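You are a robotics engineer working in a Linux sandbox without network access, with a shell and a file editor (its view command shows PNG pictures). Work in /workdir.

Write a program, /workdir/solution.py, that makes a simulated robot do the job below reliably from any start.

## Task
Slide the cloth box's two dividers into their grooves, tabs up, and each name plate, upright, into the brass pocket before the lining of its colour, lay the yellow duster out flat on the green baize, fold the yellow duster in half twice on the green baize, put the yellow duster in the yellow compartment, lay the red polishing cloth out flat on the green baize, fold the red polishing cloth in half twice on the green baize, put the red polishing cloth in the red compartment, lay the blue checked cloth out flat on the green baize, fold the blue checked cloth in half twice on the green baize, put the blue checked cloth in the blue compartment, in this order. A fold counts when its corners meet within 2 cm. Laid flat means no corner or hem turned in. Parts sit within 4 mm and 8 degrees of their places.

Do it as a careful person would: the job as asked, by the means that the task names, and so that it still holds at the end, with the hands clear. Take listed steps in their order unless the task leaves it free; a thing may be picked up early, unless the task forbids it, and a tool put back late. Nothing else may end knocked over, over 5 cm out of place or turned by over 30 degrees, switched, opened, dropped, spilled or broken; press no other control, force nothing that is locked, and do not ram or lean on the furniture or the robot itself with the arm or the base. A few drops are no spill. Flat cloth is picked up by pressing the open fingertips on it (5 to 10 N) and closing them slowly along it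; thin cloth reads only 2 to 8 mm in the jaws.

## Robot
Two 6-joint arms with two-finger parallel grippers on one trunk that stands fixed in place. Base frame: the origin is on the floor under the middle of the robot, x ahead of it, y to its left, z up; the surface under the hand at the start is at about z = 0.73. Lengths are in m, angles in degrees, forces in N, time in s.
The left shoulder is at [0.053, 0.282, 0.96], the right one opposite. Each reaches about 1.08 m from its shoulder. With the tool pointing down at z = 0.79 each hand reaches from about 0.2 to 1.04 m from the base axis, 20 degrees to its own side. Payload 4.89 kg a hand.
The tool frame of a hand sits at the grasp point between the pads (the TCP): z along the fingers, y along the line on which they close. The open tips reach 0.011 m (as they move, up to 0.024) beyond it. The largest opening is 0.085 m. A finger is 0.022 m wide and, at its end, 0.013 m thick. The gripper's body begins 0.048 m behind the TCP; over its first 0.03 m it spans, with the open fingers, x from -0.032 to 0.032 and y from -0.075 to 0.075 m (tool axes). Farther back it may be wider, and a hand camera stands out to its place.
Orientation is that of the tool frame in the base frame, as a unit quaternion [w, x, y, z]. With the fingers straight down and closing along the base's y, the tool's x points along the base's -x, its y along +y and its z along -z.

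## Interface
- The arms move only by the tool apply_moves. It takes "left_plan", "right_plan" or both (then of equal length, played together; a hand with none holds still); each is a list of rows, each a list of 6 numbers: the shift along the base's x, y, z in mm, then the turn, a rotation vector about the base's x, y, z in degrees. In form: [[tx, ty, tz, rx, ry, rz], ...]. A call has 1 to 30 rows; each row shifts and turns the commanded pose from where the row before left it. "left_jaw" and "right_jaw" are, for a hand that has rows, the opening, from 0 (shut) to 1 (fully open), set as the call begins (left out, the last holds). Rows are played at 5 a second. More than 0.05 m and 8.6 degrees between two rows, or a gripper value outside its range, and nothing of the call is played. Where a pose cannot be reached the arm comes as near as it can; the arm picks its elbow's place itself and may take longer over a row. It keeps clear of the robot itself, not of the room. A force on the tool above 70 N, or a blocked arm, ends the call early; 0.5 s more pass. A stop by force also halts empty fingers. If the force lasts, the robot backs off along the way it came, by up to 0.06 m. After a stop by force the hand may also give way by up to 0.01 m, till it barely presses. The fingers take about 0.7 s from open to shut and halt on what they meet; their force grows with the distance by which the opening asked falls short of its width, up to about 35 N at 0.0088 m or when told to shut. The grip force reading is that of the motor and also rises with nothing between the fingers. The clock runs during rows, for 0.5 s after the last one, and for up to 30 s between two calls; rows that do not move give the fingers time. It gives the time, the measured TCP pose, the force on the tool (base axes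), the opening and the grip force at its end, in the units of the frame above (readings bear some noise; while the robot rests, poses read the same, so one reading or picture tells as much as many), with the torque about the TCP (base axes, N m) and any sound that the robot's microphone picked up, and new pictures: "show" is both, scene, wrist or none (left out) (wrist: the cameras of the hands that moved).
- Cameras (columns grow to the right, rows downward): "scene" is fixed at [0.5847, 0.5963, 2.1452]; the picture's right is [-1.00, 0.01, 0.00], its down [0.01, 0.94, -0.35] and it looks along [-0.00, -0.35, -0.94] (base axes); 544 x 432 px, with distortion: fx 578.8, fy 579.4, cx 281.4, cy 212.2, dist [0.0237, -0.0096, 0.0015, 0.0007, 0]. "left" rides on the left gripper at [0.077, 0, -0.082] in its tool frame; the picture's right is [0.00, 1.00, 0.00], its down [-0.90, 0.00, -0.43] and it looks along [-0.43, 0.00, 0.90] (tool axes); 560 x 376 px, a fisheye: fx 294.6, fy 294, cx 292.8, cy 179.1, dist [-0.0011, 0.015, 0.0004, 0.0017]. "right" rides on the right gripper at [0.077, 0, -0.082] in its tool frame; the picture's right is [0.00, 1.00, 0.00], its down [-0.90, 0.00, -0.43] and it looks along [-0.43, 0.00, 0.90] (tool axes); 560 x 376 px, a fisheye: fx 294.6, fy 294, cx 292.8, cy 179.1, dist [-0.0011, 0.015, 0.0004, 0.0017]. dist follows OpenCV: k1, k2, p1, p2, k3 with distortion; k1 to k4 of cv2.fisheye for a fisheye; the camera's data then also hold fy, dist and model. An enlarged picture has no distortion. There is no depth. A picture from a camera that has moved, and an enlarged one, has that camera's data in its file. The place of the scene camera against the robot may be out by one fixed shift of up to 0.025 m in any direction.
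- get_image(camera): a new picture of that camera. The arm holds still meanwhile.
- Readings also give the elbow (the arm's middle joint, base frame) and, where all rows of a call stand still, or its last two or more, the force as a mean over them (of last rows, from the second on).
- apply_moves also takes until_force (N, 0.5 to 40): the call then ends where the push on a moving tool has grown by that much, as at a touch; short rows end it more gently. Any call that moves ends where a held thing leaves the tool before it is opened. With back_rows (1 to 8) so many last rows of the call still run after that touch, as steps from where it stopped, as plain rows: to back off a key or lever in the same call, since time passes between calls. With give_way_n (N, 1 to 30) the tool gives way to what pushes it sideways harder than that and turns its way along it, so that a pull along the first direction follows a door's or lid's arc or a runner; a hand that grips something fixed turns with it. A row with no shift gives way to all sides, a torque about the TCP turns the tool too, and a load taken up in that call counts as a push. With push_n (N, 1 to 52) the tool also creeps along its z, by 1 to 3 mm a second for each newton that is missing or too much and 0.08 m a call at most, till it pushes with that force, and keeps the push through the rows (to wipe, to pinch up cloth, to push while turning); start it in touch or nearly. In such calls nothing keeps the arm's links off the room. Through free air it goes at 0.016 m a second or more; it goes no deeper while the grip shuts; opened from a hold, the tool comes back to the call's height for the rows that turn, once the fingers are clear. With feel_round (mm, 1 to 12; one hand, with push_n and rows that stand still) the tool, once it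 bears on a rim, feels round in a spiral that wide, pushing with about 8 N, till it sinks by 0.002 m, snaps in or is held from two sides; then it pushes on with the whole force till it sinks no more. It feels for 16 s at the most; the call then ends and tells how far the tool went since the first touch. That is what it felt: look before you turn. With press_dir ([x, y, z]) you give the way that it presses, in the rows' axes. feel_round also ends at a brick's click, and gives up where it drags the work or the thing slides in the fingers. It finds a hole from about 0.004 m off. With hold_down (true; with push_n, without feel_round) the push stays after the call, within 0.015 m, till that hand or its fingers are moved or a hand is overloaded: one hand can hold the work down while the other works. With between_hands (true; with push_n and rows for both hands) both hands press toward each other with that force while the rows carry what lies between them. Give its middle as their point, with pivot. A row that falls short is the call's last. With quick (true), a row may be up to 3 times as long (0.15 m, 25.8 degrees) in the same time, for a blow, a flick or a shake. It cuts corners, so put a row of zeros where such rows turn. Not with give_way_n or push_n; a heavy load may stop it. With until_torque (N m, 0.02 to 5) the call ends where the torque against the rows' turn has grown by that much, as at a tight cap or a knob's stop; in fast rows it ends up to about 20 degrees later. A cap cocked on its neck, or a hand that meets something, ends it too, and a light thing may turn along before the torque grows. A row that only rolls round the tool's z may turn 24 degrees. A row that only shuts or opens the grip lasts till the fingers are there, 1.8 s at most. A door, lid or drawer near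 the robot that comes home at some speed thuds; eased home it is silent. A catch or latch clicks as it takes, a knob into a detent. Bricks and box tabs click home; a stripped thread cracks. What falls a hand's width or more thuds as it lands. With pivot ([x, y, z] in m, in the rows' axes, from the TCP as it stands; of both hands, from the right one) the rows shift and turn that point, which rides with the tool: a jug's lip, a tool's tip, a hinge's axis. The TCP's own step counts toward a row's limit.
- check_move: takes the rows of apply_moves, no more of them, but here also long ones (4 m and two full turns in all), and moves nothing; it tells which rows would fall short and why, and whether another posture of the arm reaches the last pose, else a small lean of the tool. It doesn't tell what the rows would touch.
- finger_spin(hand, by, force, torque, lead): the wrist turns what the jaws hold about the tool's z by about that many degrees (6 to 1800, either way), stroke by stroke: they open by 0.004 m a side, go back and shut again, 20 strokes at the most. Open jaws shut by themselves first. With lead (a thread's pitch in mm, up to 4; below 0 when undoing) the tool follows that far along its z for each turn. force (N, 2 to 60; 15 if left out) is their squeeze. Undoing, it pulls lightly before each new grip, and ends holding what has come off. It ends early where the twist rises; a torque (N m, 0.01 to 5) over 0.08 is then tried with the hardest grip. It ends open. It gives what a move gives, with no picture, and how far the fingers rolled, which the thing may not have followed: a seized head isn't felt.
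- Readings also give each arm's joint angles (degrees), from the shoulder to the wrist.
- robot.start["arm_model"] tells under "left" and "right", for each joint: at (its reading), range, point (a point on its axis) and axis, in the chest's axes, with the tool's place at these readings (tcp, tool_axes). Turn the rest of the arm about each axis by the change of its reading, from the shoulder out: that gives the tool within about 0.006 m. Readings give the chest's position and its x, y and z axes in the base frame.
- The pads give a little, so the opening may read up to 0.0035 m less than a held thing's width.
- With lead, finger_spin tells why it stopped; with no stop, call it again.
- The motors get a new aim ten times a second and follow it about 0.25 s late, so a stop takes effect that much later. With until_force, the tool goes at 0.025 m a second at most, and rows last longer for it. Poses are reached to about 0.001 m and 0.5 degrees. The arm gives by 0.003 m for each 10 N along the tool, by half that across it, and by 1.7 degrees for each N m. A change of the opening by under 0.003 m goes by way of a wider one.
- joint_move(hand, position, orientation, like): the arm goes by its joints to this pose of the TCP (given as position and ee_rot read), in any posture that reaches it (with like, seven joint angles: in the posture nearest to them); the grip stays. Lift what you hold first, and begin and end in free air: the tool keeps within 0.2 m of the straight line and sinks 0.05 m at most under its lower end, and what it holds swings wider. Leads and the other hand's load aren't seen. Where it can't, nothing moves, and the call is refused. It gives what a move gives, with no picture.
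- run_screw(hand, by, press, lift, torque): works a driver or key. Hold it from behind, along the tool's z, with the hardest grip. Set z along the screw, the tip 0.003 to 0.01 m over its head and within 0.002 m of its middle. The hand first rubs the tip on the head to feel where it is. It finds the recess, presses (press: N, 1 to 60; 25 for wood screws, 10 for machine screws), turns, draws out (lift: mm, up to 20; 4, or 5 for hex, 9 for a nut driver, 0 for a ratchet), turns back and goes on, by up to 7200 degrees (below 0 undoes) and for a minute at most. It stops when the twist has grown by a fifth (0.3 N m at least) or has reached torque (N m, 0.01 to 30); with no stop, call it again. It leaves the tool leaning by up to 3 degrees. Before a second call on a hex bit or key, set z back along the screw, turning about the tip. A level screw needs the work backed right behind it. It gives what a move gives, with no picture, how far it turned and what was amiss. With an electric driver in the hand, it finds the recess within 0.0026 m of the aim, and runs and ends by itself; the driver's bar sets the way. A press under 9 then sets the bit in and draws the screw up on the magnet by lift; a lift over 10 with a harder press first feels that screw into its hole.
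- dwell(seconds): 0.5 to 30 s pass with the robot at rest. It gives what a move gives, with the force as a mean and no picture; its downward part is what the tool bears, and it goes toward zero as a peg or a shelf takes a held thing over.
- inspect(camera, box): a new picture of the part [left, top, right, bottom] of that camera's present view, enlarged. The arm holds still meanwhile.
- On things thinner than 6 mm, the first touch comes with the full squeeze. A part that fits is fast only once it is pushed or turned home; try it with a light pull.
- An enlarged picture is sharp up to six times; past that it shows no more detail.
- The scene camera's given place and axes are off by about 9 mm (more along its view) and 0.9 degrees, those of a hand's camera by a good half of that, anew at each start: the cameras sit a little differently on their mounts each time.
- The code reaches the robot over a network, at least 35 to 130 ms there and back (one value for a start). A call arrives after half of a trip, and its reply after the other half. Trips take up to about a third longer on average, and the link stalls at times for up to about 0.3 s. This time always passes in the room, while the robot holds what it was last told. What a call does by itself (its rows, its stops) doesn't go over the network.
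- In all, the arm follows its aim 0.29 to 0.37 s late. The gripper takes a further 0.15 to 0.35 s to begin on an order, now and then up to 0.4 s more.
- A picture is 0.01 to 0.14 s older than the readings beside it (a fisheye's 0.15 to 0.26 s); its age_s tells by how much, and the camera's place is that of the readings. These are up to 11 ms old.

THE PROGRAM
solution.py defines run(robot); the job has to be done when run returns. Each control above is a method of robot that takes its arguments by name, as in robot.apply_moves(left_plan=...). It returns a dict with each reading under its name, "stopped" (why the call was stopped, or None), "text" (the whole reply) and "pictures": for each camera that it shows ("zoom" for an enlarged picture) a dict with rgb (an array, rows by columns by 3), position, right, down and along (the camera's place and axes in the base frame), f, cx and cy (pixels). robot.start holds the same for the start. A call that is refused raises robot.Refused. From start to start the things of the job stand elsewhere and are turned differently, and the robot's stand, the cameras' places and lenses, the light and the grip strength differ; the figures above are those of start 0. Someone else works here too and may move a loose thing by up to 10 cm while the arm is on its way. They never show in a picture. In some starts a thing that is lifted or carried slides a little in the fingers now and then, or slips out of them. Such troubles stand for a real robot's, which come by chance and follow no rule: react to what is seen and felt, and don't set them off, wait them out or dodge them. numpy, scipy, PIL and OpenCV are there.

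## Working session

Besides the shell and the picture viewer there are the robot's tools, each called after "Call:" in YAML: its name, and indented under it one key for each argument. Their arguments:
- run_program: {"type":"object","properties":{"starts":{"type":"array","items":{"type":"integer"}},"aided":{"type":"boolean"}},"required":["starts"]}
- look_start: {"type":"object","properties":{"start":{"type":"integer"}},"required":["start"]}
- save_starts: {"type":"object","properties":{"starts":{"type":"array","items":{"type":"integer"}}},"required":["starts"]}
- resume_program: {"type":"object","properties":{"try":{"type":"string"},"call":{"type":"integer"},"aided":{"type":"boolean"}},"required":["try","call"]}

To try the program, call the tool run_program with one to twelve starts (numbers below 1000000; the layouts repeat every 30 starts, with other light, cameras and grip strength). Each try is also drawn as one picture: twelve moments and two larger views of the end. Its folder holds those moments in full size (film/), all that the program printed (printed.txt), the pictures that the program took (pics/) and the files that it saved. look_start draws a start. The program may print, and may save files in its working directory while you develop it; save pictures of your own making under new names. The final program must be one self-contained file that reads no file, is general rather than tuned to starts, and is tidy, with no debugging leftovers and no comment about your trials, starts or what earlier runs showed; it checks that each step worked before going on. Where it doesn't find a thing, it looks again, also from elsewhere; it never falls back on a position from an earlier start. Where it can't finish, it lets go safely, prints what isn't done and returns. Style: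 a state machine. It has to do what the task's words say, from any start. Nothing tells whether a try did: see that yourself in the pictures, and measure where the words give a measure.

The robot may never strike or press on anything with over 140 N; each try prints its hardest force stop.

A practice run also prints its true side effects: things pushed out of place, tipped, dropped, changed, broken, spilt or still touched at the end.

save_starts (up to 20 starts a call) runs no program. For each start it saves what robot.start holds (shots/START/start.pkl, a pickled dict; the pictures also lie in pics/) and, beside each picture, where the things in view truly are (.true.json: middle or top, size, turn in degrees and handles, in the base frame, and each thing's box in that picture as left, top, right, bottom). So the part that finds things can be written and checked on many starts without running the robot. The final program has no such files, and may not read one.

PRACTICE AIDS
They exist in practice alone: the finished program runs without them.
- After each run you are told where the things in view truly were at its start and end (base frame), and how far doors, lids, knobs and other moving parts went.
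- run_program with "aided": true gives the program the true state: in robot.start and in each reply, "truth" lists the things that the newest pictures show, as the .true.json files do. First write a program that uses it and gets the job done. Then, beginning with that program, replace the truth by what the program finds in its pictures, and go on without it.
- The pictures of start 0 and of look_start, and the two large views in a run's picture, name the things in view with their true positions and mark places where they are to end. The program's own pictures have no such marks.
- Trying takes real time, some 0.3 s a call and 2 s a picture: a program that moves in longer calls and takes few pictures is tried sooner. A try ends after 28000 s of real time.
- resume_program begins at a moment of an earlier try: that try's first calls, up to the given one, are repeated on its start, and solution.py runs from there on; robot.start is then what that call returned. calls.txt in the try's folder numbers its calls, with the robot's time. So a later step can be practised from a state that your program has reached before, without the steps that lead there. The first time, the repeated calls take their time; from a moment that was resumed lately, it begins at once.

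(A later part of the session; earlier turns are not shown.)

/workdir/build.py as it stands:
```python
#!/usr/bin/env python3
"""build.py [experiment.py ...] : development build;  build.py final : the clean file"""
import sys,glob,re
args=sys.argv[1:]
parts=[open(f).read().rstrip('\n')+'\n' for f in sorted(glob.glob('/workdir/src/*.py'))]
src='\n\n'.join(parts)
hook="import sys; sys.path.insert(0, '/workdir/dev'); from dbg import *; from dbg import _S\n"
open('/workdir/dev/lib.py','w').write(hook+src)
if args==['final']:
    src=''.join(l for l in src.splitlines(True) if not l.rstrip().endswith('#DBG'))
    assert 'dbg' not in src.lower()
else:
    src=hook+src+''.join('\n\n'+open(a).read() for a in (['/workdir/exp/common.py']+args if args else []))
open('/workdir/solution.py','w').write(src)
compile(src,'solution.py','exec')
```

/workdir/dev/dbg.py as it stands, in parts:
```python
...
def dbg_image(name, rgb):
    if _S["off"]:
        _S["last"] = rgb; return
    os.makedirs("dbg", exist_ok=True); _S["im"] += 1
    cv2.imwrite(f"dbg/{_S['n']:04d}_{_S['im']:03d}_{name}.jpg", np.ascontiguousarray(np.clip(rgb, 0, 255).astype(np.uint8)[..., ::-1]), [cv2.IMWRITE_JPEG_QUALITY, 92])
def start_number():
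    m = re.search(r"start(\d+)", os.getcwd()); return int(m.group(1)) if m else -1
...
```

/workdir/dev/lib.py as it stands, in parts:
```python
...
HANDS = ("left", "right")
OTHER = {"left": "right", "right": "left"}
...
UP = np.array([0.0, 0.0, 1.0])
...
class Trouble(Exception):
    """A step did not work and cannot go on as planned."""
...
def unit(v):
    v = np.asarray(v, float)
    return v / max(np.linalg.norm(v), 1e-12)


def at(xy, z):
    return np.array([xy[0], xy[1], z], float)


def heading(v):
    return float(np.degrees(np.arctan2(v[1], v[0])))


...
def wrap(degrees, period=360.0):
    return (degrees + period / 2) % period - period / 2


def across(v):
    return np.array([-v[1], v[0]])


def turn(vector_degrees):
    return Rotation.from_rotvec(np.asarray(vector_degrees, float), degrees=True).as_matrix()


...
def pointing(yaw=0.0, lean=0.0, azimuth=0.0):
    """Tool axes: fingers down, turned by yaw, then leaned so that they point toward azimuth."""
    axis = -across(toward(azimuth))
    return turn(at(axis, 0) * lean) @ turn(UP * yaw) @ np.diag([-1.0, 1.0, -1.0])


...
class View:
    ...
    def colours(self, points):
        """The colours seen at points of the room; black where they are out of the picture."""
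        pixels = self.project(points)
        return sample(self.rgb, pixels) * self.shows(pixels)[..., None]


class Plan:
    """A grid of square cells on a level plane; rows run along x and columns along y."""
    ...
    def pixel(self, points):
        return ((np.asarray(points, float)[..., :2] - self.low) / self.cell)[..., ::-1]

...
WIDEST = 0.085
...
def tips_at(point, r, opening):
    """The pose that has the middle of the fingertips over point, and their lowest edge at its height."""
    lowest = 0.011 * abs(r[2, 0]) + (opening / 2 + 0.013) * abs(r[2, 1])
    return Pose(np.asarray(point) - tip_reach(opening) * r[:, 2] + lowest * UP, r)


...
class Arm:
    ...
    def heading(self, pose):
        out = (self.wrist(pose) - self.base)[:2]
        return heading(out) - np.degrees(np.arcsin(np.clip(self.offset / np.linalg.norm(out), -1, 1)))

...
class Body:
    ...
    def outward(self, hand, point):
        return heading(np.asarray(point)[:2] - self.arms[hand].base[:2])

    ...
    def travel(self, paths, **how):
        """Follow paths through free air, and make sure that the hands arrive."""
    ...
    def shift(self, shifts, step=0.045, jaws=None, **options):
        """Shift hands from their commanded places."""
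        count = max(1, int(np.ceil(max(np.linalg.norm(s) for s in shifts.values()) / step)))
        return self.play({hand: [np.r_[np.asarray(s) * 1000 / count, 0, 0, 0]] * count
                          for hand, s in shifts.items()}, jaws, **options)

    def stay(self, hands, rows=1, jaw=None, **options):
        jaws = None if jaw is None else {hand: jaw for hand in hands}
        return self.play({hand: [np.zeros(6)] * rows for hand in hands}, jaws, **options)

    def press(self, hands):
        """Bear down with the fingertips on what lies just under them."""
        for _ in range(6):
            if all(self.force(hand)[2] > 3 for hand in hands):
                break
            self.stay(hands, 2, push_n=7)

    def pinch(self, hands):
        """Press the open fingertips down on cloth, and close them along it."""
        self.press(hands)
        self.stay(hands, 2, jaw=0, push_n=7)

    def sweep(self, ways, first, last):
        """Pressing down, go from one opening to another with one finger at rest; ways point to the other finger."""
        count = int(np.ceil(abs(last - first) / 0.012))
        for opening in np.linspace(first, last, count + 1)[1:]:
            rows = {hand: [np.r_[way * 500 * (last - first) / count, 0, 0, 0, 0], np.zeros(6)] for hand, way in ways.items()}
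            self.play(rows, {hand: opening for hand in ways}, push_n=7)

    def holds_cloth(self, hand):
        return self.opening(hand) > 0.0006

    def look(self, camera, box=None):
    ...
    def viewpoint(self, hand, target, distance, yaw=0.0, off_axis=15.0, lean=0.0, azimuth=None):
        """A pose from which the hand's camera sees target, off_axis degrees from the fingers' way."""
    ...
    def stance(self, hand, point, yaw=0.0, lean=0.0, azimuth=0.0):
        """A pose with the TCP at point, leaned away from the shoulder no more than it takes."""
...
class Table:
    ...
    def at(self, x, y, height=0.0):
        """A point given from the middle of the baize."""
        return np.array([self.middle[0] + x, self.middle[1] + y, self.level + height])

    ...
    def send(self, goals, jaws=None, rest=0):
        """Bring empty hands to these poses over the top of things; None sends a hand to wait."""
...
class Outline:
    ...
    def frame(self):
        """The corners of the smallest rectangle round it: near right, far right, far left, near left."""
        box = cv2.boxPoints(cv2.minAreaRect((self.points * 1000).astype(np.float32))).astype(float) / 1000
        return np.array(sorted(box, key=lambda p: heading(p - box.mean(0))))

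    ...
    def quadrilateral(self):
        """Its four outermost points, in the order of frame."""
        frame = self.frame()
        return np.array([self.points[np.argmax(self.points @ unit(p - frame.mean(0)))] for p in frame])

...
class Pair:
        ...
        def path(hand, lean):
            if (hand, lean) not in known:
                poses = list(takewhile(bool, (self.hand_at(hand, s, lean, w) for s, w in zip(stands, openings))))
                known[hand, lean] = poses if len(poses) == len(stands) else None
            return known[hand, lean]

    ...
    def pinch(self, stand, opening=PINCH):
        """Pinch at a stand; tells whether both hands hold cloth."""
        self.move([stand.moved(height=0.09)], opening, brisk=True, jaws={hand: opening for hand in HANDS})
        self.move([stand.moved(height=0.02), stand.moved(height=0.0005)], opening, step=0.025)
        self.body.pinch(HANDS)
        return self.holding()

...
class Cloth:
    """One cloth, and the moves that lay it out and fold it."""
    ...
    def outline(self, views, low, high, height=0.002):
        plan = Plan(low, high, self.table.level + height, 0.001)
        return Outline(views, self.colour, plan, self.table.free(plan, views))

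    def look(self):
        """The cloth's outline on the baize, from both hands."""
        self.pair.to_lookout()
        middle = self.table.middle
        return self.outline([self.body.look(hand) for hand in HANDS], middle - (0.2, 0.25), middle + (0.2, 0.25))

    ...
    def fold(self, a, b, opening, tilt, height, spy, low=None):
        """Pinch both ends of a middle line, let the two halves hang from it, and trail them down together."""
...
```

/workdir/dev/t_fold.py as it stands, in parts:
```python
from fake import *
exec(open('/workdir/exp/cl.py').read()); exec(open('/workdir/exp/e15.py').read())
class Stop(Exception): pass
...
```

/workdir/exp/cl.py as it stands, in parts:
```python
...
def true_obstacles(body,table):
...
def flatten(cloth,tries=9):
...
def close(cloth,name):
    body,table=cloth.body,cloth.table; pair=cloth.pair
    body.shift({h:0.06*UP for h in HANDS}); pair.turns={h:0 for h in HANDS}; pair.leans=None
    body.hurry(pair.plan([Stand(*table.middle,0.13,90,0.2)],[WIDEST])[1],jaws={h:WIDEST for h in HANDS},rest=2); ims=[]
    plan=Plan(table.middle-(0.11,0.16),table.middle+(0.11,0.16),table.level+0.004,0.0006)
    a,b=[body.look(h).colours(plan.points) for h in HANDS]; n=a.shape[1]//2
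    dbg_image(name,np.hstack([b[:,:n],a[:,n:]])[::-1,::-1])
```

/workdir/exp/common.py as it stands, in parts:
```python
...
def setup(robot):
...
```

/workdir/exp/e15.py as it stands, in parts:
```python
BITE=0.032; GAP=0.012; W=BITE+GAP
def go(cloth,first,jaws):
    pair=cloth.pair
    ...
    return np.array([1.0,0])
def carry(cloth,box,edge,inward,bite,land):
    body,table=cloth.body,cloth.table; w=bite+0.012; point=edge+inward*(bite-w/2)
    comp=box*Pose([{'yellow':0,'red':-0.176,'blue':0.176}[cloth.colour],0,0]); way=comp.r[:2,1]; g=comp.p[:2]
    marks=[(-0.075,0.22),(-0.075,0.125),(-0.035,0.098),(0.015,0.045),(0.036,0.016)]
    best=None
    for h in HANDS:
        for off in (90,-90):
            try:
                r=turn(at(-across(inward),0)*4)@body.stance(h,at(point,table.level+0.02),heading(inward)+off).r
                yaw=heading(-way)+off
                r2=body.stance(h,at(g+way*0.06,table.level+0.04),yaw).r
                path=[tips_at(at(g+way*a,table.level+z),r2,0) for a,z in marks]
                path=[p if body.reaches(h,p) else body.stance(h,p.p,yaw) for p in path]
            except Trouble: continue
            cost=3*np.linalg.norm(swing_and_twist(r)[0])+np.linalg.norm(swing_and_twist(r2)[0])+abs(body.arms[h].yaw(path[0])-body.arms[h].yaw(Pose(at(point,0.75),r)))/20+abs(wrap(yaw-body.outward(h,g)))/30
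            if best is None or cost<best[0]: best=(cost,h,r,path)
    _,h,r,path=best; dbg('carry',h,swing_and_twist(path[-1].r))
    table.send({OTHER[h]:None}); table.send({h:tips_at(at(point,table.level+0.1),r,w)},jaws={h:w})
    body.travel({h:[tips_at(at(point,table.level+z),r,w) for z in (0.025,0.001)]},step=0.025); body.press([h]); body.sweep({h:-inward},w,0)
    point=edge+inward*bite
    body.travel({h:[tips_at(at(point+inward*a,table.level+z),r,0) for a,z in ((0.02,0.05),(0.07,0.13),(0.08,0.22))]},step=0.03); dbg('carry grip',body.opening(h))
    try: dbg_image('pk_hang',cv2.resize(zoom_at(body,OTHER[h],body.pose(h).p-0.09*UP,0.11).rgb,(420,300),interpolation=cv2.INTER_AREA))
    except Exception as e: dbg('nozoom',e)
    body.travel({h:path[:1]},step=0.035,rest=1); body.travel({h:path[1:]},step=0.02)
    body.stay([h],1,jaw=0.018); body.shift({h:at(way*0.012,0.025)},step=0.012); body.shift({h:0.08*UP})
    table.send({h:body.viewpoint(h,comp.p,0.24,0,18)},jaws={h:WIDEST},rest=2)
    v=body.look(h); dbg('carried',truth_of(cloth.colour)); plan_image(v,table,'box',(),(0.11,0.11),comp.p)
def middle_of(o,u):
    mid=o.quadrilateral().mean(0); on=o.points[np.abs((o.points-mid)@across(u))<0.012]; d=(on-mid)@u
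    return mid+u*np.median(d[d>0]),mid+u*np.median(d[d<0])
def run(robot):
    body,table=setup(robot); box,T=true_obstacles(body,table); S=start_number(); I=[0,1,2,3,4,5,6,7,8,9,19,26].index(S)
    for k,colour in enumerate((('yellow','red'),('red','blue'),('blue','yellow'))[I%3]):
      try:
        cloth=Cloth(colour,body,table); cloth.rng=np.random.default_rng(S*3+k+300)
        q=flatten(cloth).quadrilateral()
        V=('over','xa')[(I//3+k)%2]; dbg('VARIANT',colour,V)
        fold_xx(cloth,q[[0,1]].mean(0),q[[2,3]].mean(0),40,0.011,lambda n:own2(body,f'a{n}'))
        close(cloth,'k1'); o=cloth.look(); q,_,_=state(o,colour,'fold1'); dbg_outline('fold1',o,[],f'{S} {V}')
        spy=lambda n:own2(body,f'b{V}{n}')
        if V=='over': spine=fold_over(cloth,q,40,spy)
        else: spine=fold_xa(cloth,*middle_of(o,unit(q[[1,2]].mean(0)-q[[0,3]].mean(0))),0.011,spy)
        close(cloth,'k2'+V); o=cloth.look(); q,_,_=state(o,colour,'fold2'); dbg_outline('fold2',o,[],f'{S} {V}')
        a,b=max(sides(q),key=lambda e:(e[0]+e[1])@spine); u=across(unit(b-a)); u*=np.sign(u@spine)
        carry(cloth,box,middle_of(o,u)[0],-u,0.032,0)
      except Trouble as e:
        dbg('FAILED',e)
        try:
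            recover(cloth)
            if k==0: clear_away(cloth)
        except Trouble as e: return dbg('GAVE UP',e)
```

View /workdir/v/a.png

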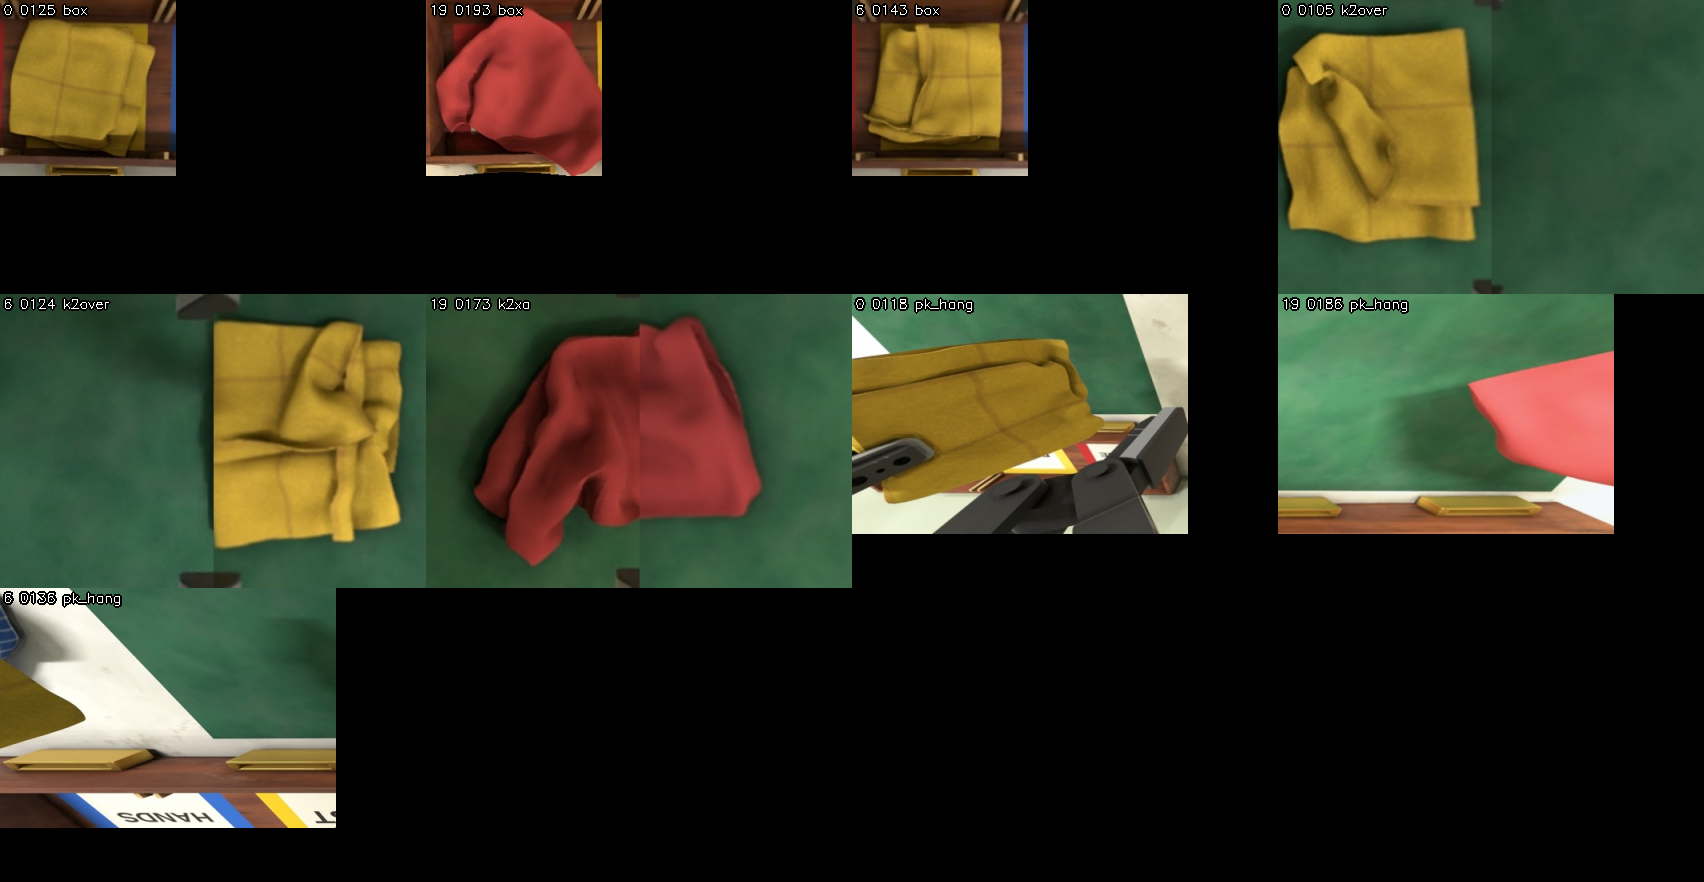

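```bash
cd /workdir; python3 - <<'E'
s=open('exp/e15.py').read()
i=s.index('def carry('); j=s.index('def run(')
open('exp/cl.py','a').write('BITE=0.032; GAP=0.012; W=BITE+GAP\n'+s[i:j])
E
cat > exp/e16.py <<'E'
def lean_to(r,way,deg): return turn(at(-across(way),0)*deg)@r
def shot(cloth,h,name,p=None,half=(0.1,0.1)):
    body,table=cloth.body,cloth.table
    table.send({h:body.viewpoint(h,at(p,table.level),0.22,0,4)},jaws={h:WIDEST},rest=2)
    plan=Plan(p-half,p+half,table.level+0.004,0.0007); im=np.ascontiguousarray(body.look(h).colours(plan.points))
    cv2.drawMarker(im,tuple(int(x) for x in plan.pixel(p)),(255,0,255),0,9,1); dbg_image(name,im[::-1,::-1])
def strip(cloth,h):
    body,table=cloth.body,cloth.table
    table.send({h:body.viewpoint(h,table.at(0,0),0.3,0,4)},jaws={h:WIDEST},rest=2)
    o=cloth.outline([body.look(h)],table.middle-(0.2,0.25),table.middle+(0.2,0.25),0.004); q=o.frame()
    return o,unit(q[[2,3]].mean(0)-q[[0,1]].mean(0))
def xgrip(cloth,h,edge,inward,bite):
    body,table=cloth.body,cloth.table; w=bite+GAP; point=edge+inward*(bite-w/2)
    yaw=min((heading(inward)+90,heading(inward)-90),key=lambda a:abs(wrap(a-body.outward(h,point)))); r=lean_to(pointing(yaw),inward,3)
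    table.send({h:tips_at(at(point,table.level+0.1),r,w)},jaws={h:w})
    body.travel({h:[tips_at(at(point,table.level+z),r,w) for z in (0.025,0.001)]},step=0.025); body.press([h]); body.sweep({h:-inward},w,0)
    if not body.holds_cloth(h): body.shift({h:0.05*UP}); raise Trouble('x grip missed')
    return yaw
def tips(cloth,h,yaw,p,z,way=None,lean=0,w=0):
    body=cloth.body; P=at(p,cloth.table.level+z)
    r=body.stance(h,P+0.024*UP,yaw,abs(lean),0 if way is None else heading(way*np.sign(lean or 1))).r
    return tips_at(P,r,w)
def stroke(cloth,h,yaw,p,way):
    body=cloth.body
    body.travel({h:[tips(cloth,h,yaw,p,0.035)]},jaws={h:0},rest=1); body.travel({h:[tips(cloth,h,yaw,p,0.001)]},step=0.015)
    body.press([h]); body.sweep({h:way},0,0.048); body.shift({h:0.04*UP})
def b_trial(cloth,h,s,V,fold=False):
    body,table=cloth.body,cloth.table; o,u=strip(cloth,h); edge=middle_of(o,u*s)[0]; flip,lean,z=V; m=table.middle
    yaw=xgrip(cloth,h,edge,-u*s,BITE); yaw+=wrap(90-heading(u)); way=np.array([0,s*(-1.0 if flip else 1.0)]); T=lambda a,z,l=0:tips(cloth,h,yaw,m+way*a,z,way,l)
    first=[tips(cloth,h,yaw,edge-u*s*a,z) for a,z in ((0.05,0.06),(0.09,0.17))]
    if not fold: path=first+[T(-0.145,0.27),T(-0.15,0.225),T(0.04,0.06,lean),T(0.103,z,lean)]; end=0.103
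    elif flip: path=[tips(cloth,h,yaw,edge+way*a,z) for a,z in ((0.045,0.03),(0.085,0.07))]; far=middle_of(o,u*s)[1]; m=far-way*0.135; path+=[T(0,0.085,lean/2),T(0.06,0.06,lean),T(0.095,0.02,lean),T(0.103,z,lean)]; end=0.103
    else: path=first+[T(0.09,0.27),T(0.08,0.225),T(-0.06,0.11),T(-0.055,0.09),T(0,0.06,lean),T(0.036,z,lean)]; end=0.036
    body.travel({h:path[:-2]},step=0.035); body.travel({h:path[-2:]},step=0.025)
    name=f'{"F" if fold else "B"}{int(flip)}_{lean}_{z*1000:.0f}'
    dbg_image(name+'_0',cv2.resize(body.look(h,[293-120,179-50,293+120,179+150]).rgb,(286,238),interpolation=cv2.INTER_AREA))
    body.stay([h],1,jaw=0.025); body.shift({h:at(way*(0.03 if lean<0 else 0.005),0.025)},step=0.013)
    p=m+way*(end+0.032); shot(cloth,h,name+'_1',p); stroke(cloth,h,yaw,m+way*(end-0.018),way); shot(cloth,h,name+'_2',p)
    return way
def mid_trial(cloth,h,V):
    body,table=cloth.body,cloth.table; o,u=strip(cloth,h); inward=-across(u)*cloth.sense; edge=middle_of(o,inward)[1]; yaw=heading(inward); ims=[]
    snap=lambda:ims.append(cv2.resize(body.look(h,[293-100,179-40,293+100,179+130]).rgb,(300,255),interpolation=cv2.INTER_AREA))
    if V[0]=='D':
        y=xgrip(cloth,h,edge,inward,BITE); p=edge+inward*BITE
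        body.travel({h:[tips(cloth,h,y,p,z) for z in (V[1],0.03)]},step=0.02); body.stay([h],1,jaw=0.03); body.shift({h:at(-inward*0.015,0.07)},step=0.02)
        w,lean,p=0.064,10,edge+inward*0.024
        body.travel({h:[tips(cloth,h,yaw,p,0.09,inward,lean,w)]},jaws={h:w}); body.travel({h:[tips(cloth,h,yaw,p,0.03,inward,lean,w)]},rest=2); snap()
        body.travel({h:[tips(cloth,h,yaw,p,0.001,inward,lean,w)]},step=0.02); body.press([h]); snap()
    else:
        w,lean=0.05,30; p=edge+inward*0.0115
        table.send({h:tips(cloth,h,yaw,p,0.09,inward,lean,w)},jaws={h:w}); body.travel({h:[tips(cloth,h,yaw,p+inward*0.01,0.012,inward,lean,w)]},rest=2); snap()
        body.travel({h:[tips(cloth,h,yaw,p+inward*0.016,0.001,inward,lean,w)]},step=0.02); body.press([h]); body.shift({h:at(inward*V[1],0)},step=0.004,push_n=5)
        body.shift({h:0.012*UP}); body.travel({h:[tips(cloth,h,yaw,p+inward*0.01,0.012,inward,lean,w)]},rest=2); snap()
        body.travel({h:[tips(cloth,h,yaw,p,z,inward,lean,w) for z in (0.01,0.0005)]},step=0.02)
    body.pinch([h]); body.shift({h:0.04*UP},step=0.02); body.stay([h],1); snap()
    dbg_image(f'M{V[0]}{V[1]*1000:.0f}',np.hstack(ims)); body.shift({h:-0.03*UP}); body.stay([h],1,jaw=0.04); body.shift({h:0.08*UP})
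def run(robot):
    body,table=setup(robot); box,T=true_obstacles(body,table); S=start_number(); I=[0,1,2,3,4,5,6,7,8,9,19,26].index(S)
    colour=('red','blue','yellow')[I%3]
    cloth=Cloth(colour,body,table); cloth.rng=np.random.default_rng(S*3+400)
    q=flatten(cloth,12).quadrilateral()
    cloth.sense,_=cloth.fold(q[[0,1]].mean(0),q[[2,3]].mean(0),0.05,0,0.008,lambda n:None); close(cloth,'k1')
    h=min(HANDS,key=lambda g:abs(np.linalg.norm(table.middle-body.arms[g].base[:2])-0.63)); table.send({OTHER[h]:None}); s=1
    Bs=[(False,0,0.004),(False,35,0.004),(False,-35,0.012),(True,-35,0.005),(True,0,0.004),(True,35,0.004)]; Ms=[('D',0.055),('C',0.012),('D',0.075)]
    for k in range(3):
        try: s=-b_trial(cloth,h,s,Bs[(I+2*k+I//6)%6])[1]
        except Trouble as e: dbg('FAILED',e); body.stay([h],1,jaw=0.04); body.shift({h:0.08*UP})
        if k<2:
            try: mid_trial(cloth,h,Ms[(I//3+k)%3])
            except Trouble as e: dbg('FAILED',e); body.stay([h],1,jaw=0.04); body.shift({h:0.08*UP})
    try: b_trial(cloth,h,s,Bs[I%6],True)
    except Trouble as e: dbg('FAILED',e)
E
python3 build.py exp/cl.py exp/e16.py
```

```text
(no output)
```

Call:
run_program:
  starts: [0,1,2,3,4,5,6,7,8,9,19,26]
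  aided: true

```text
start 0: the program crashed; ended at 301 s after 171 calls; force stops 0; side effects: none; picture: runs/021_start0/film.png
truly, at the start (base frame, m): cloth box middle [0.885, -0.061, 0.755], turned -91.0 degrees; divider middle [0.816, -0.378, 0.768], turned -88.0 degrees; divider middle [0.818, -0.422, 0.768], turned -88.0 degrees; red name plate middle [0.58, -0.386, 0.766], turned -109.0 degrees; yellow name plate middle [0.625, -0.402, 0.766], turned -109.0 degrees; blue name plate middle [0.535, -0.37, 0.766], turned -109.0 degrees; yellow duster middle [0.57, 0.346, 0.747]; green baize top [0.618, 0.04, 0.73], turned -90.0 degrees; yellow compartment top [0.892, -0.061, 0.736], turned -91.0 degrees; red polishing cloth middle [0.835, 0.399, 0.746]; red compartment top [0.897, 0.115, 0.736], turned -91.0 degrees; blue checked cloth middle [0.592, -0.246, 0.744]; blue compartment top [0.888, -0.237, 0.736], turned -91.0 degrees; plate block middle [0.58, -0.386, 0.74], turned -109.0 degrees; slotted block middle [0.817, -0.4, 0.74], turned -88.0 degrees
truly, at the end (base frame, m): cloth box middle [0.885, -0.061, 0.755], turned -91.0 degrees; divider middle [0.816, -0.378, 0.768], turned -88.0 degrees; divider middle [0.818, -0.422, 0.768], turned -88.0 degrees; red name plate middle [0.58, -0.386, 0.766], turned -109.0 degrees; yellow name plate middle [0.625, -0.402, 0.766], turned -109.0 degrees; blue name plate middle [0.535, -0.37, 0.766], turned -109.0 degrees; yellow duster middle [0.57, 0.346, 0.747]; green baize top [0.618, 0.04, 0.73], turned -90.0 degrees; yellow compartment top [0.892, -0.061, 0.736], turned -91.0 degrees; red polishing cloth middle [0.689, 0.044, 0.736]; red compartment top [0.897, 0.115, 0.736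], turned -91.0 degrees; blue checked cloth middle [0.592, -0.246, 0.744]; blue compartment top [0.888, -0.237, 0.736], turned -91.0 degrees; slotted block middle [0.817, -0.4, 0.74], turned -88.0 degrees; plate block middle [0.58, -0.386, 0.74], turned -109.0 degrees
truly, parts that move: door lever turns from 0 (shut) to 40 (open) degrees: -0 at the start, -0 to -0 on the way, -0 at the end
Traceback (most recent call last):
  File "solution.py", line 1530, in run
    q=flatten(cloth,12).quadrilateral()
      ~~~~~~~^^^^^^^^^^
  File "solution.py", line 1420, in flatten
    raise Trouble('not flat')
<run_path>.Trouble: not flat

start 1: the program ran to its end; ended at 405 s after 259 calls; force stops 1, the hardest at 70 N; side effects: none; picture: runs/021_start1/film.png
truly, at the start (base frame, m): cloth box middle [0.886, -0.194, 0.755], turned -89.0 degrees; divider middle [0.829, -0.519, 0.768], turned -82.0 degrees; divider middle [0.836, -0.562, 0.768], turned -82.0 degrees; red name plate middle [0.58, -0.53, 0.766], turned -99.0 degrees; yellow name plate middle [0.628, -0.538, 0.766], turned -99.0 degrees; blue name plate middle [0.533, -0.523, 0.766], turned -99.0 degrees; yellow duster middle [0.6, 0.272, 0.746]; green baize top [0.618, -0.11, 0.73], turned -90.0 degrees; yellow compartment top [0.893, -0.193, 0.736], turned -89.0 degrees; red polishing cloth middle [0.848, 0.239, 0.747]; red compartment top [0.89, -0.017, 0.736], turned -89.0 degrees; blue checked cloth middle [0.639, -0.41, 0.754]; blue compartment top [0.896, -0.369, 0.736], turned -89.0 degrees; plate block middle [0.58, -0.53, 0.74], turned -99.0 degrees
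truly, at the end (base frame, m): cloth box middle [0.886, -0.194, 0.755], turned -89.0 degrees; divider middle [0.829, -0.519, 0.768], turned -82.0 degrees; divider middle [0.836, -0.562, 0.768], turned -82.0 degrees; red name plate middle [0.58, -0.53, 0.766], turned -99.0 degrees; yellow name plate middle [0.628, -0.538, 0.766], turned -99.0 degrees; yellow duster middle [0.6, 0.272, 0.746]; green baize top [0.618, -0.11, 0.73], turned -90.0 degrees; yellow compartment top [0.893, -0.193, 0.736], turned -89.0 degrees; red polishing cloth middle [0.848, 0.239, 0.747]; red compartment top [0.89, -0.017, 0.736], turned -89.0 degrees; blue checked cloth middle [0.621, -0.145, 0.737]; blue compartment top [0.896, -0.369, 0.736], turned -89.0 degrees; plate block middle [0.58, -0.53, 0.74], turned -99.0 degrees; slotted block middle [0.832, -0.541, 0.74], turned -82.0 degrees

start 2: the program ran to its end; ended at 296 s after 196 calls; force stops 0; side effects: none; picture: runs/021_start2/film.png
truly, at the start (base frame, m): cloth box middle [0.83, -0.139, 0.755], turned -88.0 degrees; divider middle [0.765, -0.483, 0.768], turned -87.0 degrees; divider middle [0.767, -0.527, 0.768], turned -87.0 degrees; red name plate middle [0.522, -0.473, 0.766], turned -104.0 degrees; yellow name plate middle [0.568, -0.485, 0.766], turned -104.0 degrees; blue name plate middle [0.475, -0.462, 0.766], turned -104.0 degrees; yellow duster middle [0.49, 0.344, 0.746]; green baize top [0.568, -0.06, 0.73], turned -90.0 degrees; yellow compartment top [0.837, -0.139, 0.736], turned -88.0 degrees; red polishing cloth middle [0.8, 0.322, 0.746]; red compartment top [0.83, 0.037, 0.736], turned -88.0 degrees; blue checked cloth middle [0.563, -0.331, 0.746]; blue compartment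 top [0.845, -0.315, 0.736], turned -88.0 degrees; plate block middle [0.522, -0.473, 0.74], turned -104.0 degrees; slotted block middle [0.766, -0.505, 0.74], turned -87.0 degrees
truly, at the end (base frame, m): cloth box middle [0.83, -0.139, 0.755], turned -88.0 degrees; divider middle [0.765, -0.483, 0.768], turned -87.0 degrees; divider middle [0.767, -0.527, 0.768], turned -87.0 degrees; red name plate middle [0.522, -0.473, 0.766], turned -104.0 degrees; yellow name plate middle [0.568, -0.485, 0.766], turned -104.0 degrees; blue name plate middle [0.475, -0.462, 0.766], turned -104.0 degrees; yellow duster middle [0.578, -0.088, 0.744]; green baize top [0.568, -0.06, 0.73], turned -90.0 degrees; yellow compartment top [0.837, -0.139, 0.736], turned -88.0 degrees; red polishing cloth middle [0.8, 0.322, 0.746]; red compartment top [0.83, 0.037, 0.736], turned -88.0 degrees; blue checked cloth middle [0.563, -0.331, 0.746]; blue compartment top [0.845, -0.315, 0.736], turned -88.0 degrees; plate block middle [0.522, -0.473, 0.74], turned -104.0 degrees; slotted block middle [0.766, -0.505, 0.74], turned -87.0 degrees

start 3: the program ran to its end; ended at 342 s after 218 calls; force stops 0; side effects: none; picture: runs/021_start3/film.png
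truly, at the start (base frame, m): cloth box middle [0.737, 0.276, 0.755], turned -90.0 degrees; divider middle [0.615, -0.05, 0.768], turned -96.0 degrees; divider middle [0.611, -0.094, 0.768], turned -96.0 degrees; red name plate middle [0.41, -0.113, 0.766], turned -92.0 degrees; yellow name plate middle [0.458, -0.114, 0.766], turned -92.0 degrees; blue name plate middle [0.362, -0.111, 0.766], turned -92.0 degrees; yellow duster middle [0.438, 0.699, 0.744]; green baize top [0.467, 0.34, 0.73], turned -90.0 degrees; yellow compartment top [0.744, 0.276, 0.736], turned -90.0 degrees; red polishing cloth middle [0.695, 0.666, 0.749]; red compartment top [0.745, 0.452, 0.736], turned -90.0 degrees; blue checked cloth middle [0.478, 0.039, 0.749]; blue compartment top [0.744, 0.1, 0.736], turned -90.0 degrees; slotted block middle [0.613, -0.072, 0.74], turned -96.0 degrees; plate block middle [0.41, -0.113, 0.74], turned -92.0 degrees
truly, at the end (base frame, m): cloth box middle [0.737, 0.276, 0.755], turned -90.0 degrees; divider middle [0.615, -0.05, 0.768], turned -96.0 degrees; divider middle [0.611, -0.094, 0.768], turned -96.0 degrees; red name plate middle [0.41, -0.113, 0.766], turned -92.0 degrees; yellow name plate middle [0.458, -0.114, 0.766], turned -92.0 degrees; blue name plate middle [0.362, -0.111, 0.766], turned -92.0 degrees; yellow duster middle [0.438, 0.699, 0.744]; green baize top [0.467, 0.34, 0.73], turned -90.0 degrees; yellow compartment top [0.744, 0.276, 0.736], turned -90.0 degrees; red polishing cloth middle [0.472, 0.413, 0.737]; red compartment top [0.745, 0.452, 0.736], turned -90.0 degrees; blue checked cloth middle [0.478, 0.039, 0.749]; blue compartment top [0.744, 0.1, 0.736], turned -90.0 degrees; plate block middle [0.41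, -0.113, 0.74], turned -92.0 degrees; slotted block middle [0.613, -0.072, 0.74], turned -96.0 degrees
truly, parts that move: door lever turns from 0 (shut) to 40 (open) degrees: -0 at the start, -0 to -0 on the way, -0 at the end

start 4: the program ran to its end; ended at 390 s after 247 calls; force stops 0; side effects: none; picture: runs/021_start4/film.png
truly, at the start (base frame, m): cloth box middle [0.788, 0.026, 0.755], turned -91.0 degrees; divider middle [0.673, -0.308, 0.768], turned -101.0 degrees; divider middle [0.664, -0.351, 0.768], turned -101.0 degrees; red name plate middle [0.452, -0.309, 0.766], turned -79.0 degrees; yellow name plate middle [0.499, -0.3, 0.766], turned -79.0 degrees; blue name plate middle [0.405, -0.318, 0.766], turned -79.0 degrees; yellow duster middle [0.457, 0.5, 0.747]; green baize top [0.517, 0.09, 0.73], turned -90.0 degrees; yellow compartment top [0.794, 0.026, 0.736], turned -91.0 degrees; red polishing cloth middle [0.738, 0.412, 0.746]; red compartment top [0.796, 0.202, 0.736], turned -91.0 degrees; blue checked cloth middle [0.511, -0.19, 0.748]; blue compartment top [0.792, -0.15, 0.736], turned -91.0 degrees; slotted block middle [0.668, -0.33, 0.74], turned -101.0 degrees; plate block middle [0.452, -0.309, 0.74], turned -79.0 degrees
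truly, at the end (base frame, m): cloth box middle [0.788, 0.026, 0.755], turned -91.0 degrees; divider middle [0.673, -0.308, 0.768], turned -101.0 degrees; divider middle [0.664, -0.351, 0.768], turned -101.0 degrees; red name plate middle [0.452, -0.309, 0.766], turned -79.0 degrees; yellow name plate middle [0.499, -0.3, 0.766], turned -79.0 degrees; blue name plate middle [0.405, -0.318, 0.766], turned -79.0 degrees; yellow duster middle [0.457, 0.5, 0.747]; green baize top [0.517, 0.09, 0.73], turned -90.0 degrees; yellow compartment top [0.794, 0.026, 0.736], turned -91.0 degrees; red polishing cloth middle [0.738, 0.412, 0.746]; red compartment top [0.796, 0.202, 0.736], turned -91.0 degrees; blue checked cloth middle [0.515, 0.022, 0.736]; blue compartment top [0.792, -0.15, 0.736], turned -91.0 degrees; plate block middle [0.452, -0.309, 0.74], turned -79.0 degrees; slotted block middle [0.668, -0.33, 0.74], turned -101.0 degrees

start 5: the program ran to its end; ended at 353 s after 230 calls; force stops 0; side effects: none; picture: runs/021_start5/film.png
truly, at the start (base frame, m): cloth box middle [0.784, -0.007, 0.755], turned -91.0 degrees; divider middle [0.705, -0.34, 0.768], turned -92.0 degrees; divider middle [0.703, -0.384, 0.768], turned -92.0 degrees; red name plate middle [0.499, -0.309, 0.766], turned -89.0 degrees; yellow name plate middle [0.547, -0.308, 0.766], turned -89.0 degrees; blue name plate middle [0.451, -0.31, 0.766], turned -89.0 degrees; yellow duster middle [0.498, 0.48, 0.745]; green baize top [0.518, 0.09, 0.73], turned -90.0 degrees; yellow compartment top [0.791, -0.007, 0.736], turned -91.0 degrees; red polishing cloth middle [0.77, 0.473, 0.746]; red compartment top [0.795, 0.169, 0.736], turned -91.0 degrees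; blue checked cloth middle [0.514, -0.196, 0.75]; blue compartment top [0.786, -0.183, 0.736], turned -91.0 degrees; plate block middle [0.499, -0.309, 0.74], turned -89.0 degrees; slotted block middle [0.704, -0.362, 0.74], turned -92.0 degrees; door lever middle [0.922, 0.811, 1.021], turned to -0.0 degrees (shut 0.0, open 40.0)
truly, at the end (base frame, m): cloth box middle [0.784, -0.007, 0.755], turned -91.0 degrees; divider middle [0.705, -0.34, 0.768], turned -92.0 degrees; divider middle [0.703, -0.384, 0.768], turned -92.0 degrees; red name plate middle [0.499, -0.309, 0.766], turned -89.0 degrees; yellow name plate middle [0.547, -0.308, 0.766], turned -89.0 degrees; blue name plate middle [0.451, -0.31, 0.766], turned -89.0 degrees; yellow duster middle [0.517, 0.151, 0.736]; green baize top [0.518, 0.09, 0.73], turned -90.0 degrees; yellow compartment top [0.791, -0.007, 0.736], turned -91.0 degrees; red polishing cloth middle [0.77, 0.473, 0.746]; red compartment top [0.795, 0.169, 0.736], turned -91.0 degrees; blue checked cloth middle [0.514, -0.196, 0.75]; blue compartment top [0.786, -0.183, 0.736], turned -91.0 degrees
truly, parts that move: door lever turns from 0 (shut) to 40 (open) degrees: -0 at the start, -0 to -0 on the way, -0 at the end

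start 6: the program ran to its end; ended at 382 s after 243 calls; force stops 2, the hardest at 70 N; side effects: none; picture: runs/021_start6/film.png
truly, at the start (base frame, m): cloth box middle [0.785, -0.162, 0.755], turned -90.0 degrees; divider middle [0.698, -0.485, 0.768], turned -84.0 degrees; divider middle [0.703, -0.529, 0.768], turned -84.0 degrees; red name plate middle [0.508, -0.443, 0.766], turned -92.0 degrees; yellow name plate middle [0.556, -0.444, 0.766], turned -92.0 degrees; blue name plate middle [0.462, -0.441, 0.766], turned -92.0 degrees; yellow duster middle [0.527, 0.243, 0.747]; green baize top [0.518, -0.06, 0.73], turned -90.0 degrees; yellow compartment top [0.792, -0.162, 0.736], turned -90.0 degrees; red polishing cloth middle [0.765, 0.269, 0.747]; red compartment top [0.794, 0.014, 0.736], turned -90.0 degrees; blue checked cloth middle [0.52, -0.344, 0.753]; blue compartment top [0.791, -0.338, 0.736], turned -90.0 degrees; plate block middle [0.508, -0.443, 0.74], turned -92.0 degrees; slotted block middle [0.701, -0.507, 0.74], turned -84.0 degrees
truly, at the end (base frame, m): cloth box middle [0.785, -0.162, 0.755], turned -90.0 degrees; divider middle [0.698, -0.485, 0.768], turned -84.0 degrees; divider middle [0.703, -0.529, 0.768], turned -84.0 degrees; red name plate middle [0.508, -0.443, 0.766], turned -92.0 degrees; yellow name plate middle [0.556, -0.444, 0.766], turned -92.0 degrees; blue name plate middle [0.462, -0.441, 0.766], turned -92.0 degrees; yellow duster middle [0.527, 0.243, 0.747]; green baize top [0.518, -0.06, 0.73], turned -90.0 degrees; yellow compartment top [0.792, -0.162, 0.736], turned -90.0 degrees; red polishing cloth middle [0.5, -0.086, 0.738]; red compartment top [0.794, 0.014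, 0.736], turned -90.0 degrees; blue checked cloth middle [0.52, -0.344, 0.753]; blue compartment top [0.791, -0.338, 0.736], turned -90.0 degrees; plate block middle [0.508, -0.443, 0.74], turned -92.0 degrees; slotted block middle [0.701, -0.507, 0.74], turned -84.0 degrees
truly, parts that move: door lever turns from 0 (shut) to 40 (open) degrees: -0 at the start, -0 to -0 on the way, -0 at the end

start 7: the program ran to its end; ended at 401 s after 256 calls; force stops 0; side effects: none; picture: runs/021_start7/film.png
truly, at the start (base frame, m): cloth box middle [0.906, -0.059, 0.755], turned 91.0 degrees; divider middle [0.808, -0.385, 0.768], turned -91.0 degrees; divider middle [0.808, -0.429, 0.768], turned -91.0 degrees; red name plate middle [0.608, -0.37, 0.766], turned -94.0 degrees; yellow name plate middle [0.656, -0.374, 0.766], turned -94.0 degrees; blue name plate middle [0.56, -0.367, 0.766], turned -94.0 degrees; yellow duster middle [0.623, 0.388, 0.745]; green baize top [0.667, 0.04, 0.73], turned -90.0 degrees; yellow compartment top [0.899, -0.059, 0.736], turned 91.0 degrees; red polishing cloth middle [0.91, 0.385, 0.747]; red compartment top [0.904, -0.235, 0.736], turned 91.0 degrees; blue checked cloth middle [0.654, -0.219, 0.747]; blue compartment top [0.895, 0.117, 0.736], turned 91.0 degrees; plate block middle [0.608, -0.37, 0.74], turned -94.0 degrees; slotted block middle [0.808, -0.407, 0.74], turned -91.0 degrees
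truly, at the end (base frame, m): cloth box middle [0.92, -0.061, 0.755], turned 89.0 degrees; divider middle [0.808, -0.385, 0.768], turned -91.0 degrees; divider middle [0.808, -0.429, 0.768], turned -91.0 degrees; red name plate middle [0.608, -0.37, 0.766], turned -94.0 degrees; yellow name plate middle [0.656, -0.374, 0.766], turned -94.0 degrees; blue name plate middle [0.56, -0.367, 0.766], turned -94.0 degrees; yellow duster middle [0.623, 0.388, 0.745]; green baize top [0.667, 0.04, 0.73], turned -90.0 degrees; yellow compartment top [0.913, -0.061, 0.736], turned 89.0 degrees; red polishing cloth middle [0.91, 0.385, 0.747]; red compartment top [0.91, -0.237, 0.736], turned 89.0 degrees; blue checked cloth middle [0.668, 0.078, 0.738]; blue compartment top [0.917, 0.115, 0.736], turned 89.0 degrees; plate block middle [0.608, -0.37, 0.74], turned -94.0 degrees; slotted block middle [0.808, -0.407, 0.74], turned -91.0 degrees

start 8: the program ran to its end; ended at 310 s after 213 calls; force stops 0; side effects: none; picture: runs/021_start8/film.png
truly, at the start (base frame, m): cloth box middle [0.783, 0.0, 0.755], turned -90.0 degrees; divider middle [0.656, -0.317, 0.768], turned -92.0 degrees; divider middle [0.654, -0.361, 0.768], turned -92.0 degrees; red name plate middle [0.458, -0.347, 0.766], turned -102.0 degrees; yellow name plate middle [0.505, -0.357, 0.766], turned -102.0 degrees; blue name plate middle [0.411, -0.337, 0.766], turned -102.0 degrees; yellow duster middle [0.481, 0.491, 0.748]; green baize top [0.518, 0.09, 0.73], turned -90.0 degrees; yellow compartment top [0.79, 0.0, 0.736], turned -90.0 degrees; red polishing cloth middle [0.741, 0.401, 0.746]; red compartment top [0.79, 0.176, 0.736], turned -90.0 degrees;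 blue checked cloth middle [0.541, -0.172, 0.748]; blue compartment top [0.79, -0.176, 0.736], turned -90.0 degrees; plate block middle [0.458, -0.347, 0.74], turned -102.0 degrees; slotted block middle [0.655, -0.339, 0.74], turned -92.0 degrees
truly, at the end (base frame, m): cloth box middle [0.783, 0.0, 0.755], turned -90.0 degrees; divider middle [0.656, -0.317, 0.768], turned -92.0 degrees; divider middle [0.654, -0.361, 0.768], turned -92.0 degrees; red name plate middle [0.458, -0.347, 0.766], turned -102.0 degrees; yellow name plate middle [0.505, -0.357, 0.766], turned -102.0 degrees; blue name plate middle [0.411, -0.337, 0.766], turned -102.0 degrees; yellow duster middle [0.513, 0.073, 0.736]; green baize top [0.518, 0.09, 0.73], turned -90.0 degrees; yellow compartment top [0.79, 0.0, 0.736], turned -90.0 degrees; red polishing cloth middle [0.741, 0.401, 0.746]; red compartment top [0.79, 0.176, 0.736], turned -90.0 degrees; blue checked cloth middle [0.54, -0.172, 0.747]; blue compartment top [0.79, -0.176, 0.736], turned -90.0 degrees; slotted block middle [0.655, -0.339, 0.74], turned -92.0 degrees; plate block middle [0.458, -0.347, 0.74], turned -102.0 degrees

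start 9: the program ran to its end; ended at 290 s after 195 calls; force stops 0; side effects: none; picture: runs/021_start9/film.png
truly, at the start (base frame, m): cloth box middle [0.844, -0.056, 0.755], turned -90.0 degrees; divider middle [0.742, -0.369, 0.768], turned -92.0 degrees; divider middle [0.74, -0.412, 0.768], turned -92.0 degrees; red name plate middle [0.495, -0.38, 0.766], turned -99.0 degrees; yellow name plate middle [0.542, -0.387, 0.766], turned -99.0 degrees; blue name plate middle [0.447, -0.372, 0.766], turned -99.0 degrees; yellow duster middle [0.547, 0.398, 0.745]; green baize top [0.567, 0.04, 0.73], turned -90.0 degrees; yellow compartment top [0.851, -0.056, 0.736], turned -90.0 degrees; red polishing cloth middle [0.809, 0.426, 0.747]; red compartment top [0.85, 0.12, 0.736], turned -90.0 degrees; blue checked cloth middle [0.559, -0.237, 0.747]; blue compartment top [0.851, -0.232, 0.736], turned -90.0 degrees; plate block middle [0.495, -0.38, 0.74], turned -99.0 degrees; slotted block middle [0.741, -0.39, 0.74], turned -92.0 degrees
truly, at the end (base frame, m): cloth box middle [0.844, -0.056, 0.755], turned -90.0 degrees; divider middle [0.742, -0.369, 0.768], turned -92.0 degrees; divider middle [0.74, -0.412, 0.768], turned -92.0 degrees; red name plate middle [0.495, -0.38, 0.766], turned -99.0 degrees; yellow name plate middle [0.542, -0.387, 0.766], turned -99.0 degrees; blue name plate middle [0.447, -0.372, 0.766], turned -99.0 degrees; yellow duster middle [0.547, 0.399, 0.744]; green baize top [0.567, 0.04, 0.73], turned -90.0 degrees; yellow compartment top [0.851, -0.056, 0.736], turned -90.0 degrees; red polishing cloth middle [0.598, 0.14, 0.741]; red compartment top [0.85, 0.12, 0.736], turned -90.0 degrees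; blue checked cloth middle [0.56, -0.237, 0.746]; blue compartment top [0.851, -0.232, 0.736], turned -90.0 degrees; plate block middle [0.495, -0.38, 0.74], turned -99.0 degrees; slotted block middle [0.741, -0.39, 0.74], turned -92.0 degrees
truly, parts that move: door lever turns from 0 (shut) to 40 (open) degrees: -0 at the start, -0 to -0 on the way, -0 at the end

start 19: the program ran to its end; ended at 411 s after 277 calls; force stops 0; side effects: none; picture: runs/021_start19/film.png
truly, at the start (base frame, m): cloth box middle [0.93, -0.136, 0.755], turned -89.0 degrees; divider middle [0.881, -0.455, 0.768], turned -97.0 degrees; divider middle [0.875, -0.498, 0.768], turned -97.0 degrees; red name plate middle [0.632, -0.492, 0.766], turned -68.0 degrees; yellow name plate middle [0.677, -0.474, 0.766], turned -68.0 degrees; blue name plate middle [0.588, -0.51, 0.766], turned -68.0 degrees; yellow duster middle [0.639, 0.279, 0.748]; green baize top [0.668, -0.06, 0.73], turned -90.0 degrees; yellow compartment top [0.937, -0.136, 0.736], turned -89.0 degrees; red polishing cloth middle [0.909, 0.285, 0.746]; red compartment top [0.934, 0.04, 0.736], turned -89.0 degrees; blue checked cloth middle [0.696, -0.344, 0.745]; blue compartment top [0.941, -0.312, 0.736], turned -89.0 degrees; plate block middle [0.632, -0.492, 0.74], turned -68.0 degrees; slotted block middle [0.878, -0.476, 0.74], turned -97.0 degrees
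truly, at the end (base frame, m): cloth box middle [0.93, -0.136, 0.755], turned -89.0 degrees; divider middle [0.881, -0.455, 0.768], turned -97.0 degrees; divider middle [0.875, -0.498, 0.768], turned -97.0 degrees; red name plate middle [0.632, -0.492, 0.766], turned -68.0 degrees; yellow name plate middle [0.677, -0.474, 0.766], turned -68.0 degrees; blue name plate middle [0.588, -0.51, 0.766], turned -68.0 degrees; yellow duster middle [0.639, 0.279, 0.748]; green baize top [0.668, -0.06, 0.73], turned -90.0 degrees; yellow compartment top [0.937, -0.136, 0.736], turned -89.0 degrees; red polishing cloth middle [0.909, 0.285, 0.746]; red compartment top [0.934, 0.04, 0.736], turned -89.0 degrees; blue checked cloth middle [0.673, -0.001, 0.737]; blue compartment top [0.941, -0.312, 0.736], turned -89.0 degrees

start 26: the program ran to its end; ended at 335 s after 223 calls; force stops 0; side effects: none; picture: runs/021_start26/film.png
truly, at the start (base frame, m): cloth box middle [0.828, -0.334, 0.755], turned -93.0 degrees; divider middle [0.751, -0.679, 0.768], turned -93.0 degrees; divider middle [0.748, -0.723, 0.768], turned -93.0 degrees; red name plate middle [0.523, -0.661, 0.766], turned -62.0 degrees; yellow name plate middle [0.566, -0.639, 0.766], turned -62.0 degrees; blue name plate middle [0.481, -0.683, 0.766], turned -62.0 degrees; yellow duster middle [0.501, 0.082, 0.745]; green baize top [0.568, -0.26, 0.73], turned -90.0 degrees; yellow compartment top [0.835, -0.334, 0.736], turned -93.0 degrees; red polishing cloth middle [0.797, 0.087, 0.744]; red compartment top [0.844, -0.159, 0.736], turned -93.0 degrees; blue checked cloth middle [0.578, -0.532, 0.748]; blue compartment top [0.826, -0.51, 0.736], turned -93.0 degrees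; plate block middle [0.523, -0.661, 0.74], turned -62.0 degrees; slotted block middle [0.75, -0.701, 0.74], turned -93.0 degrees
truly, at the end (base frame, m): cloth box middle [0.829, -0.334, 0.755], turned -93.0 degrees; divider middle [0.751, -0.679, 0.768], turned -93.0 degrees; divider middle [0.748, -0.723, 0.768], turned -93.0 degrees; red name plate middle [0.523, -0.661, 0.766], turned -62.0 degrees; yellow name plate middle [0.566, -0.639, 0.766], turned -62.0 degrees; blue name plate middle [0.481, -0.683, 0.766], turned -62.0 degrees; yellow duster middle [0.579, -0.352, 0.74]; green baize top [0.568, -0.26, 0.73], turned -90.0 degrees; yellow compartment top [0.836, -0.335, 0.736], turned -93.0 degrees; red polishing cloth middle [0.797, 0.087, 0.744]; red compartment top [0.844, -0.159, 0.736], turned -93.0 degrees; blue checked cloth middle [0.578, -0.532, 0.748]; blue compartment top [0.827, -0.51, 0.736], turned -93.0 degrees; plate block middle [0.523, -0.661, 0.74], turned -62.0 degrees; slotted block middle [0.75, -0.701, 0.74], turned -93.0 degrees
```

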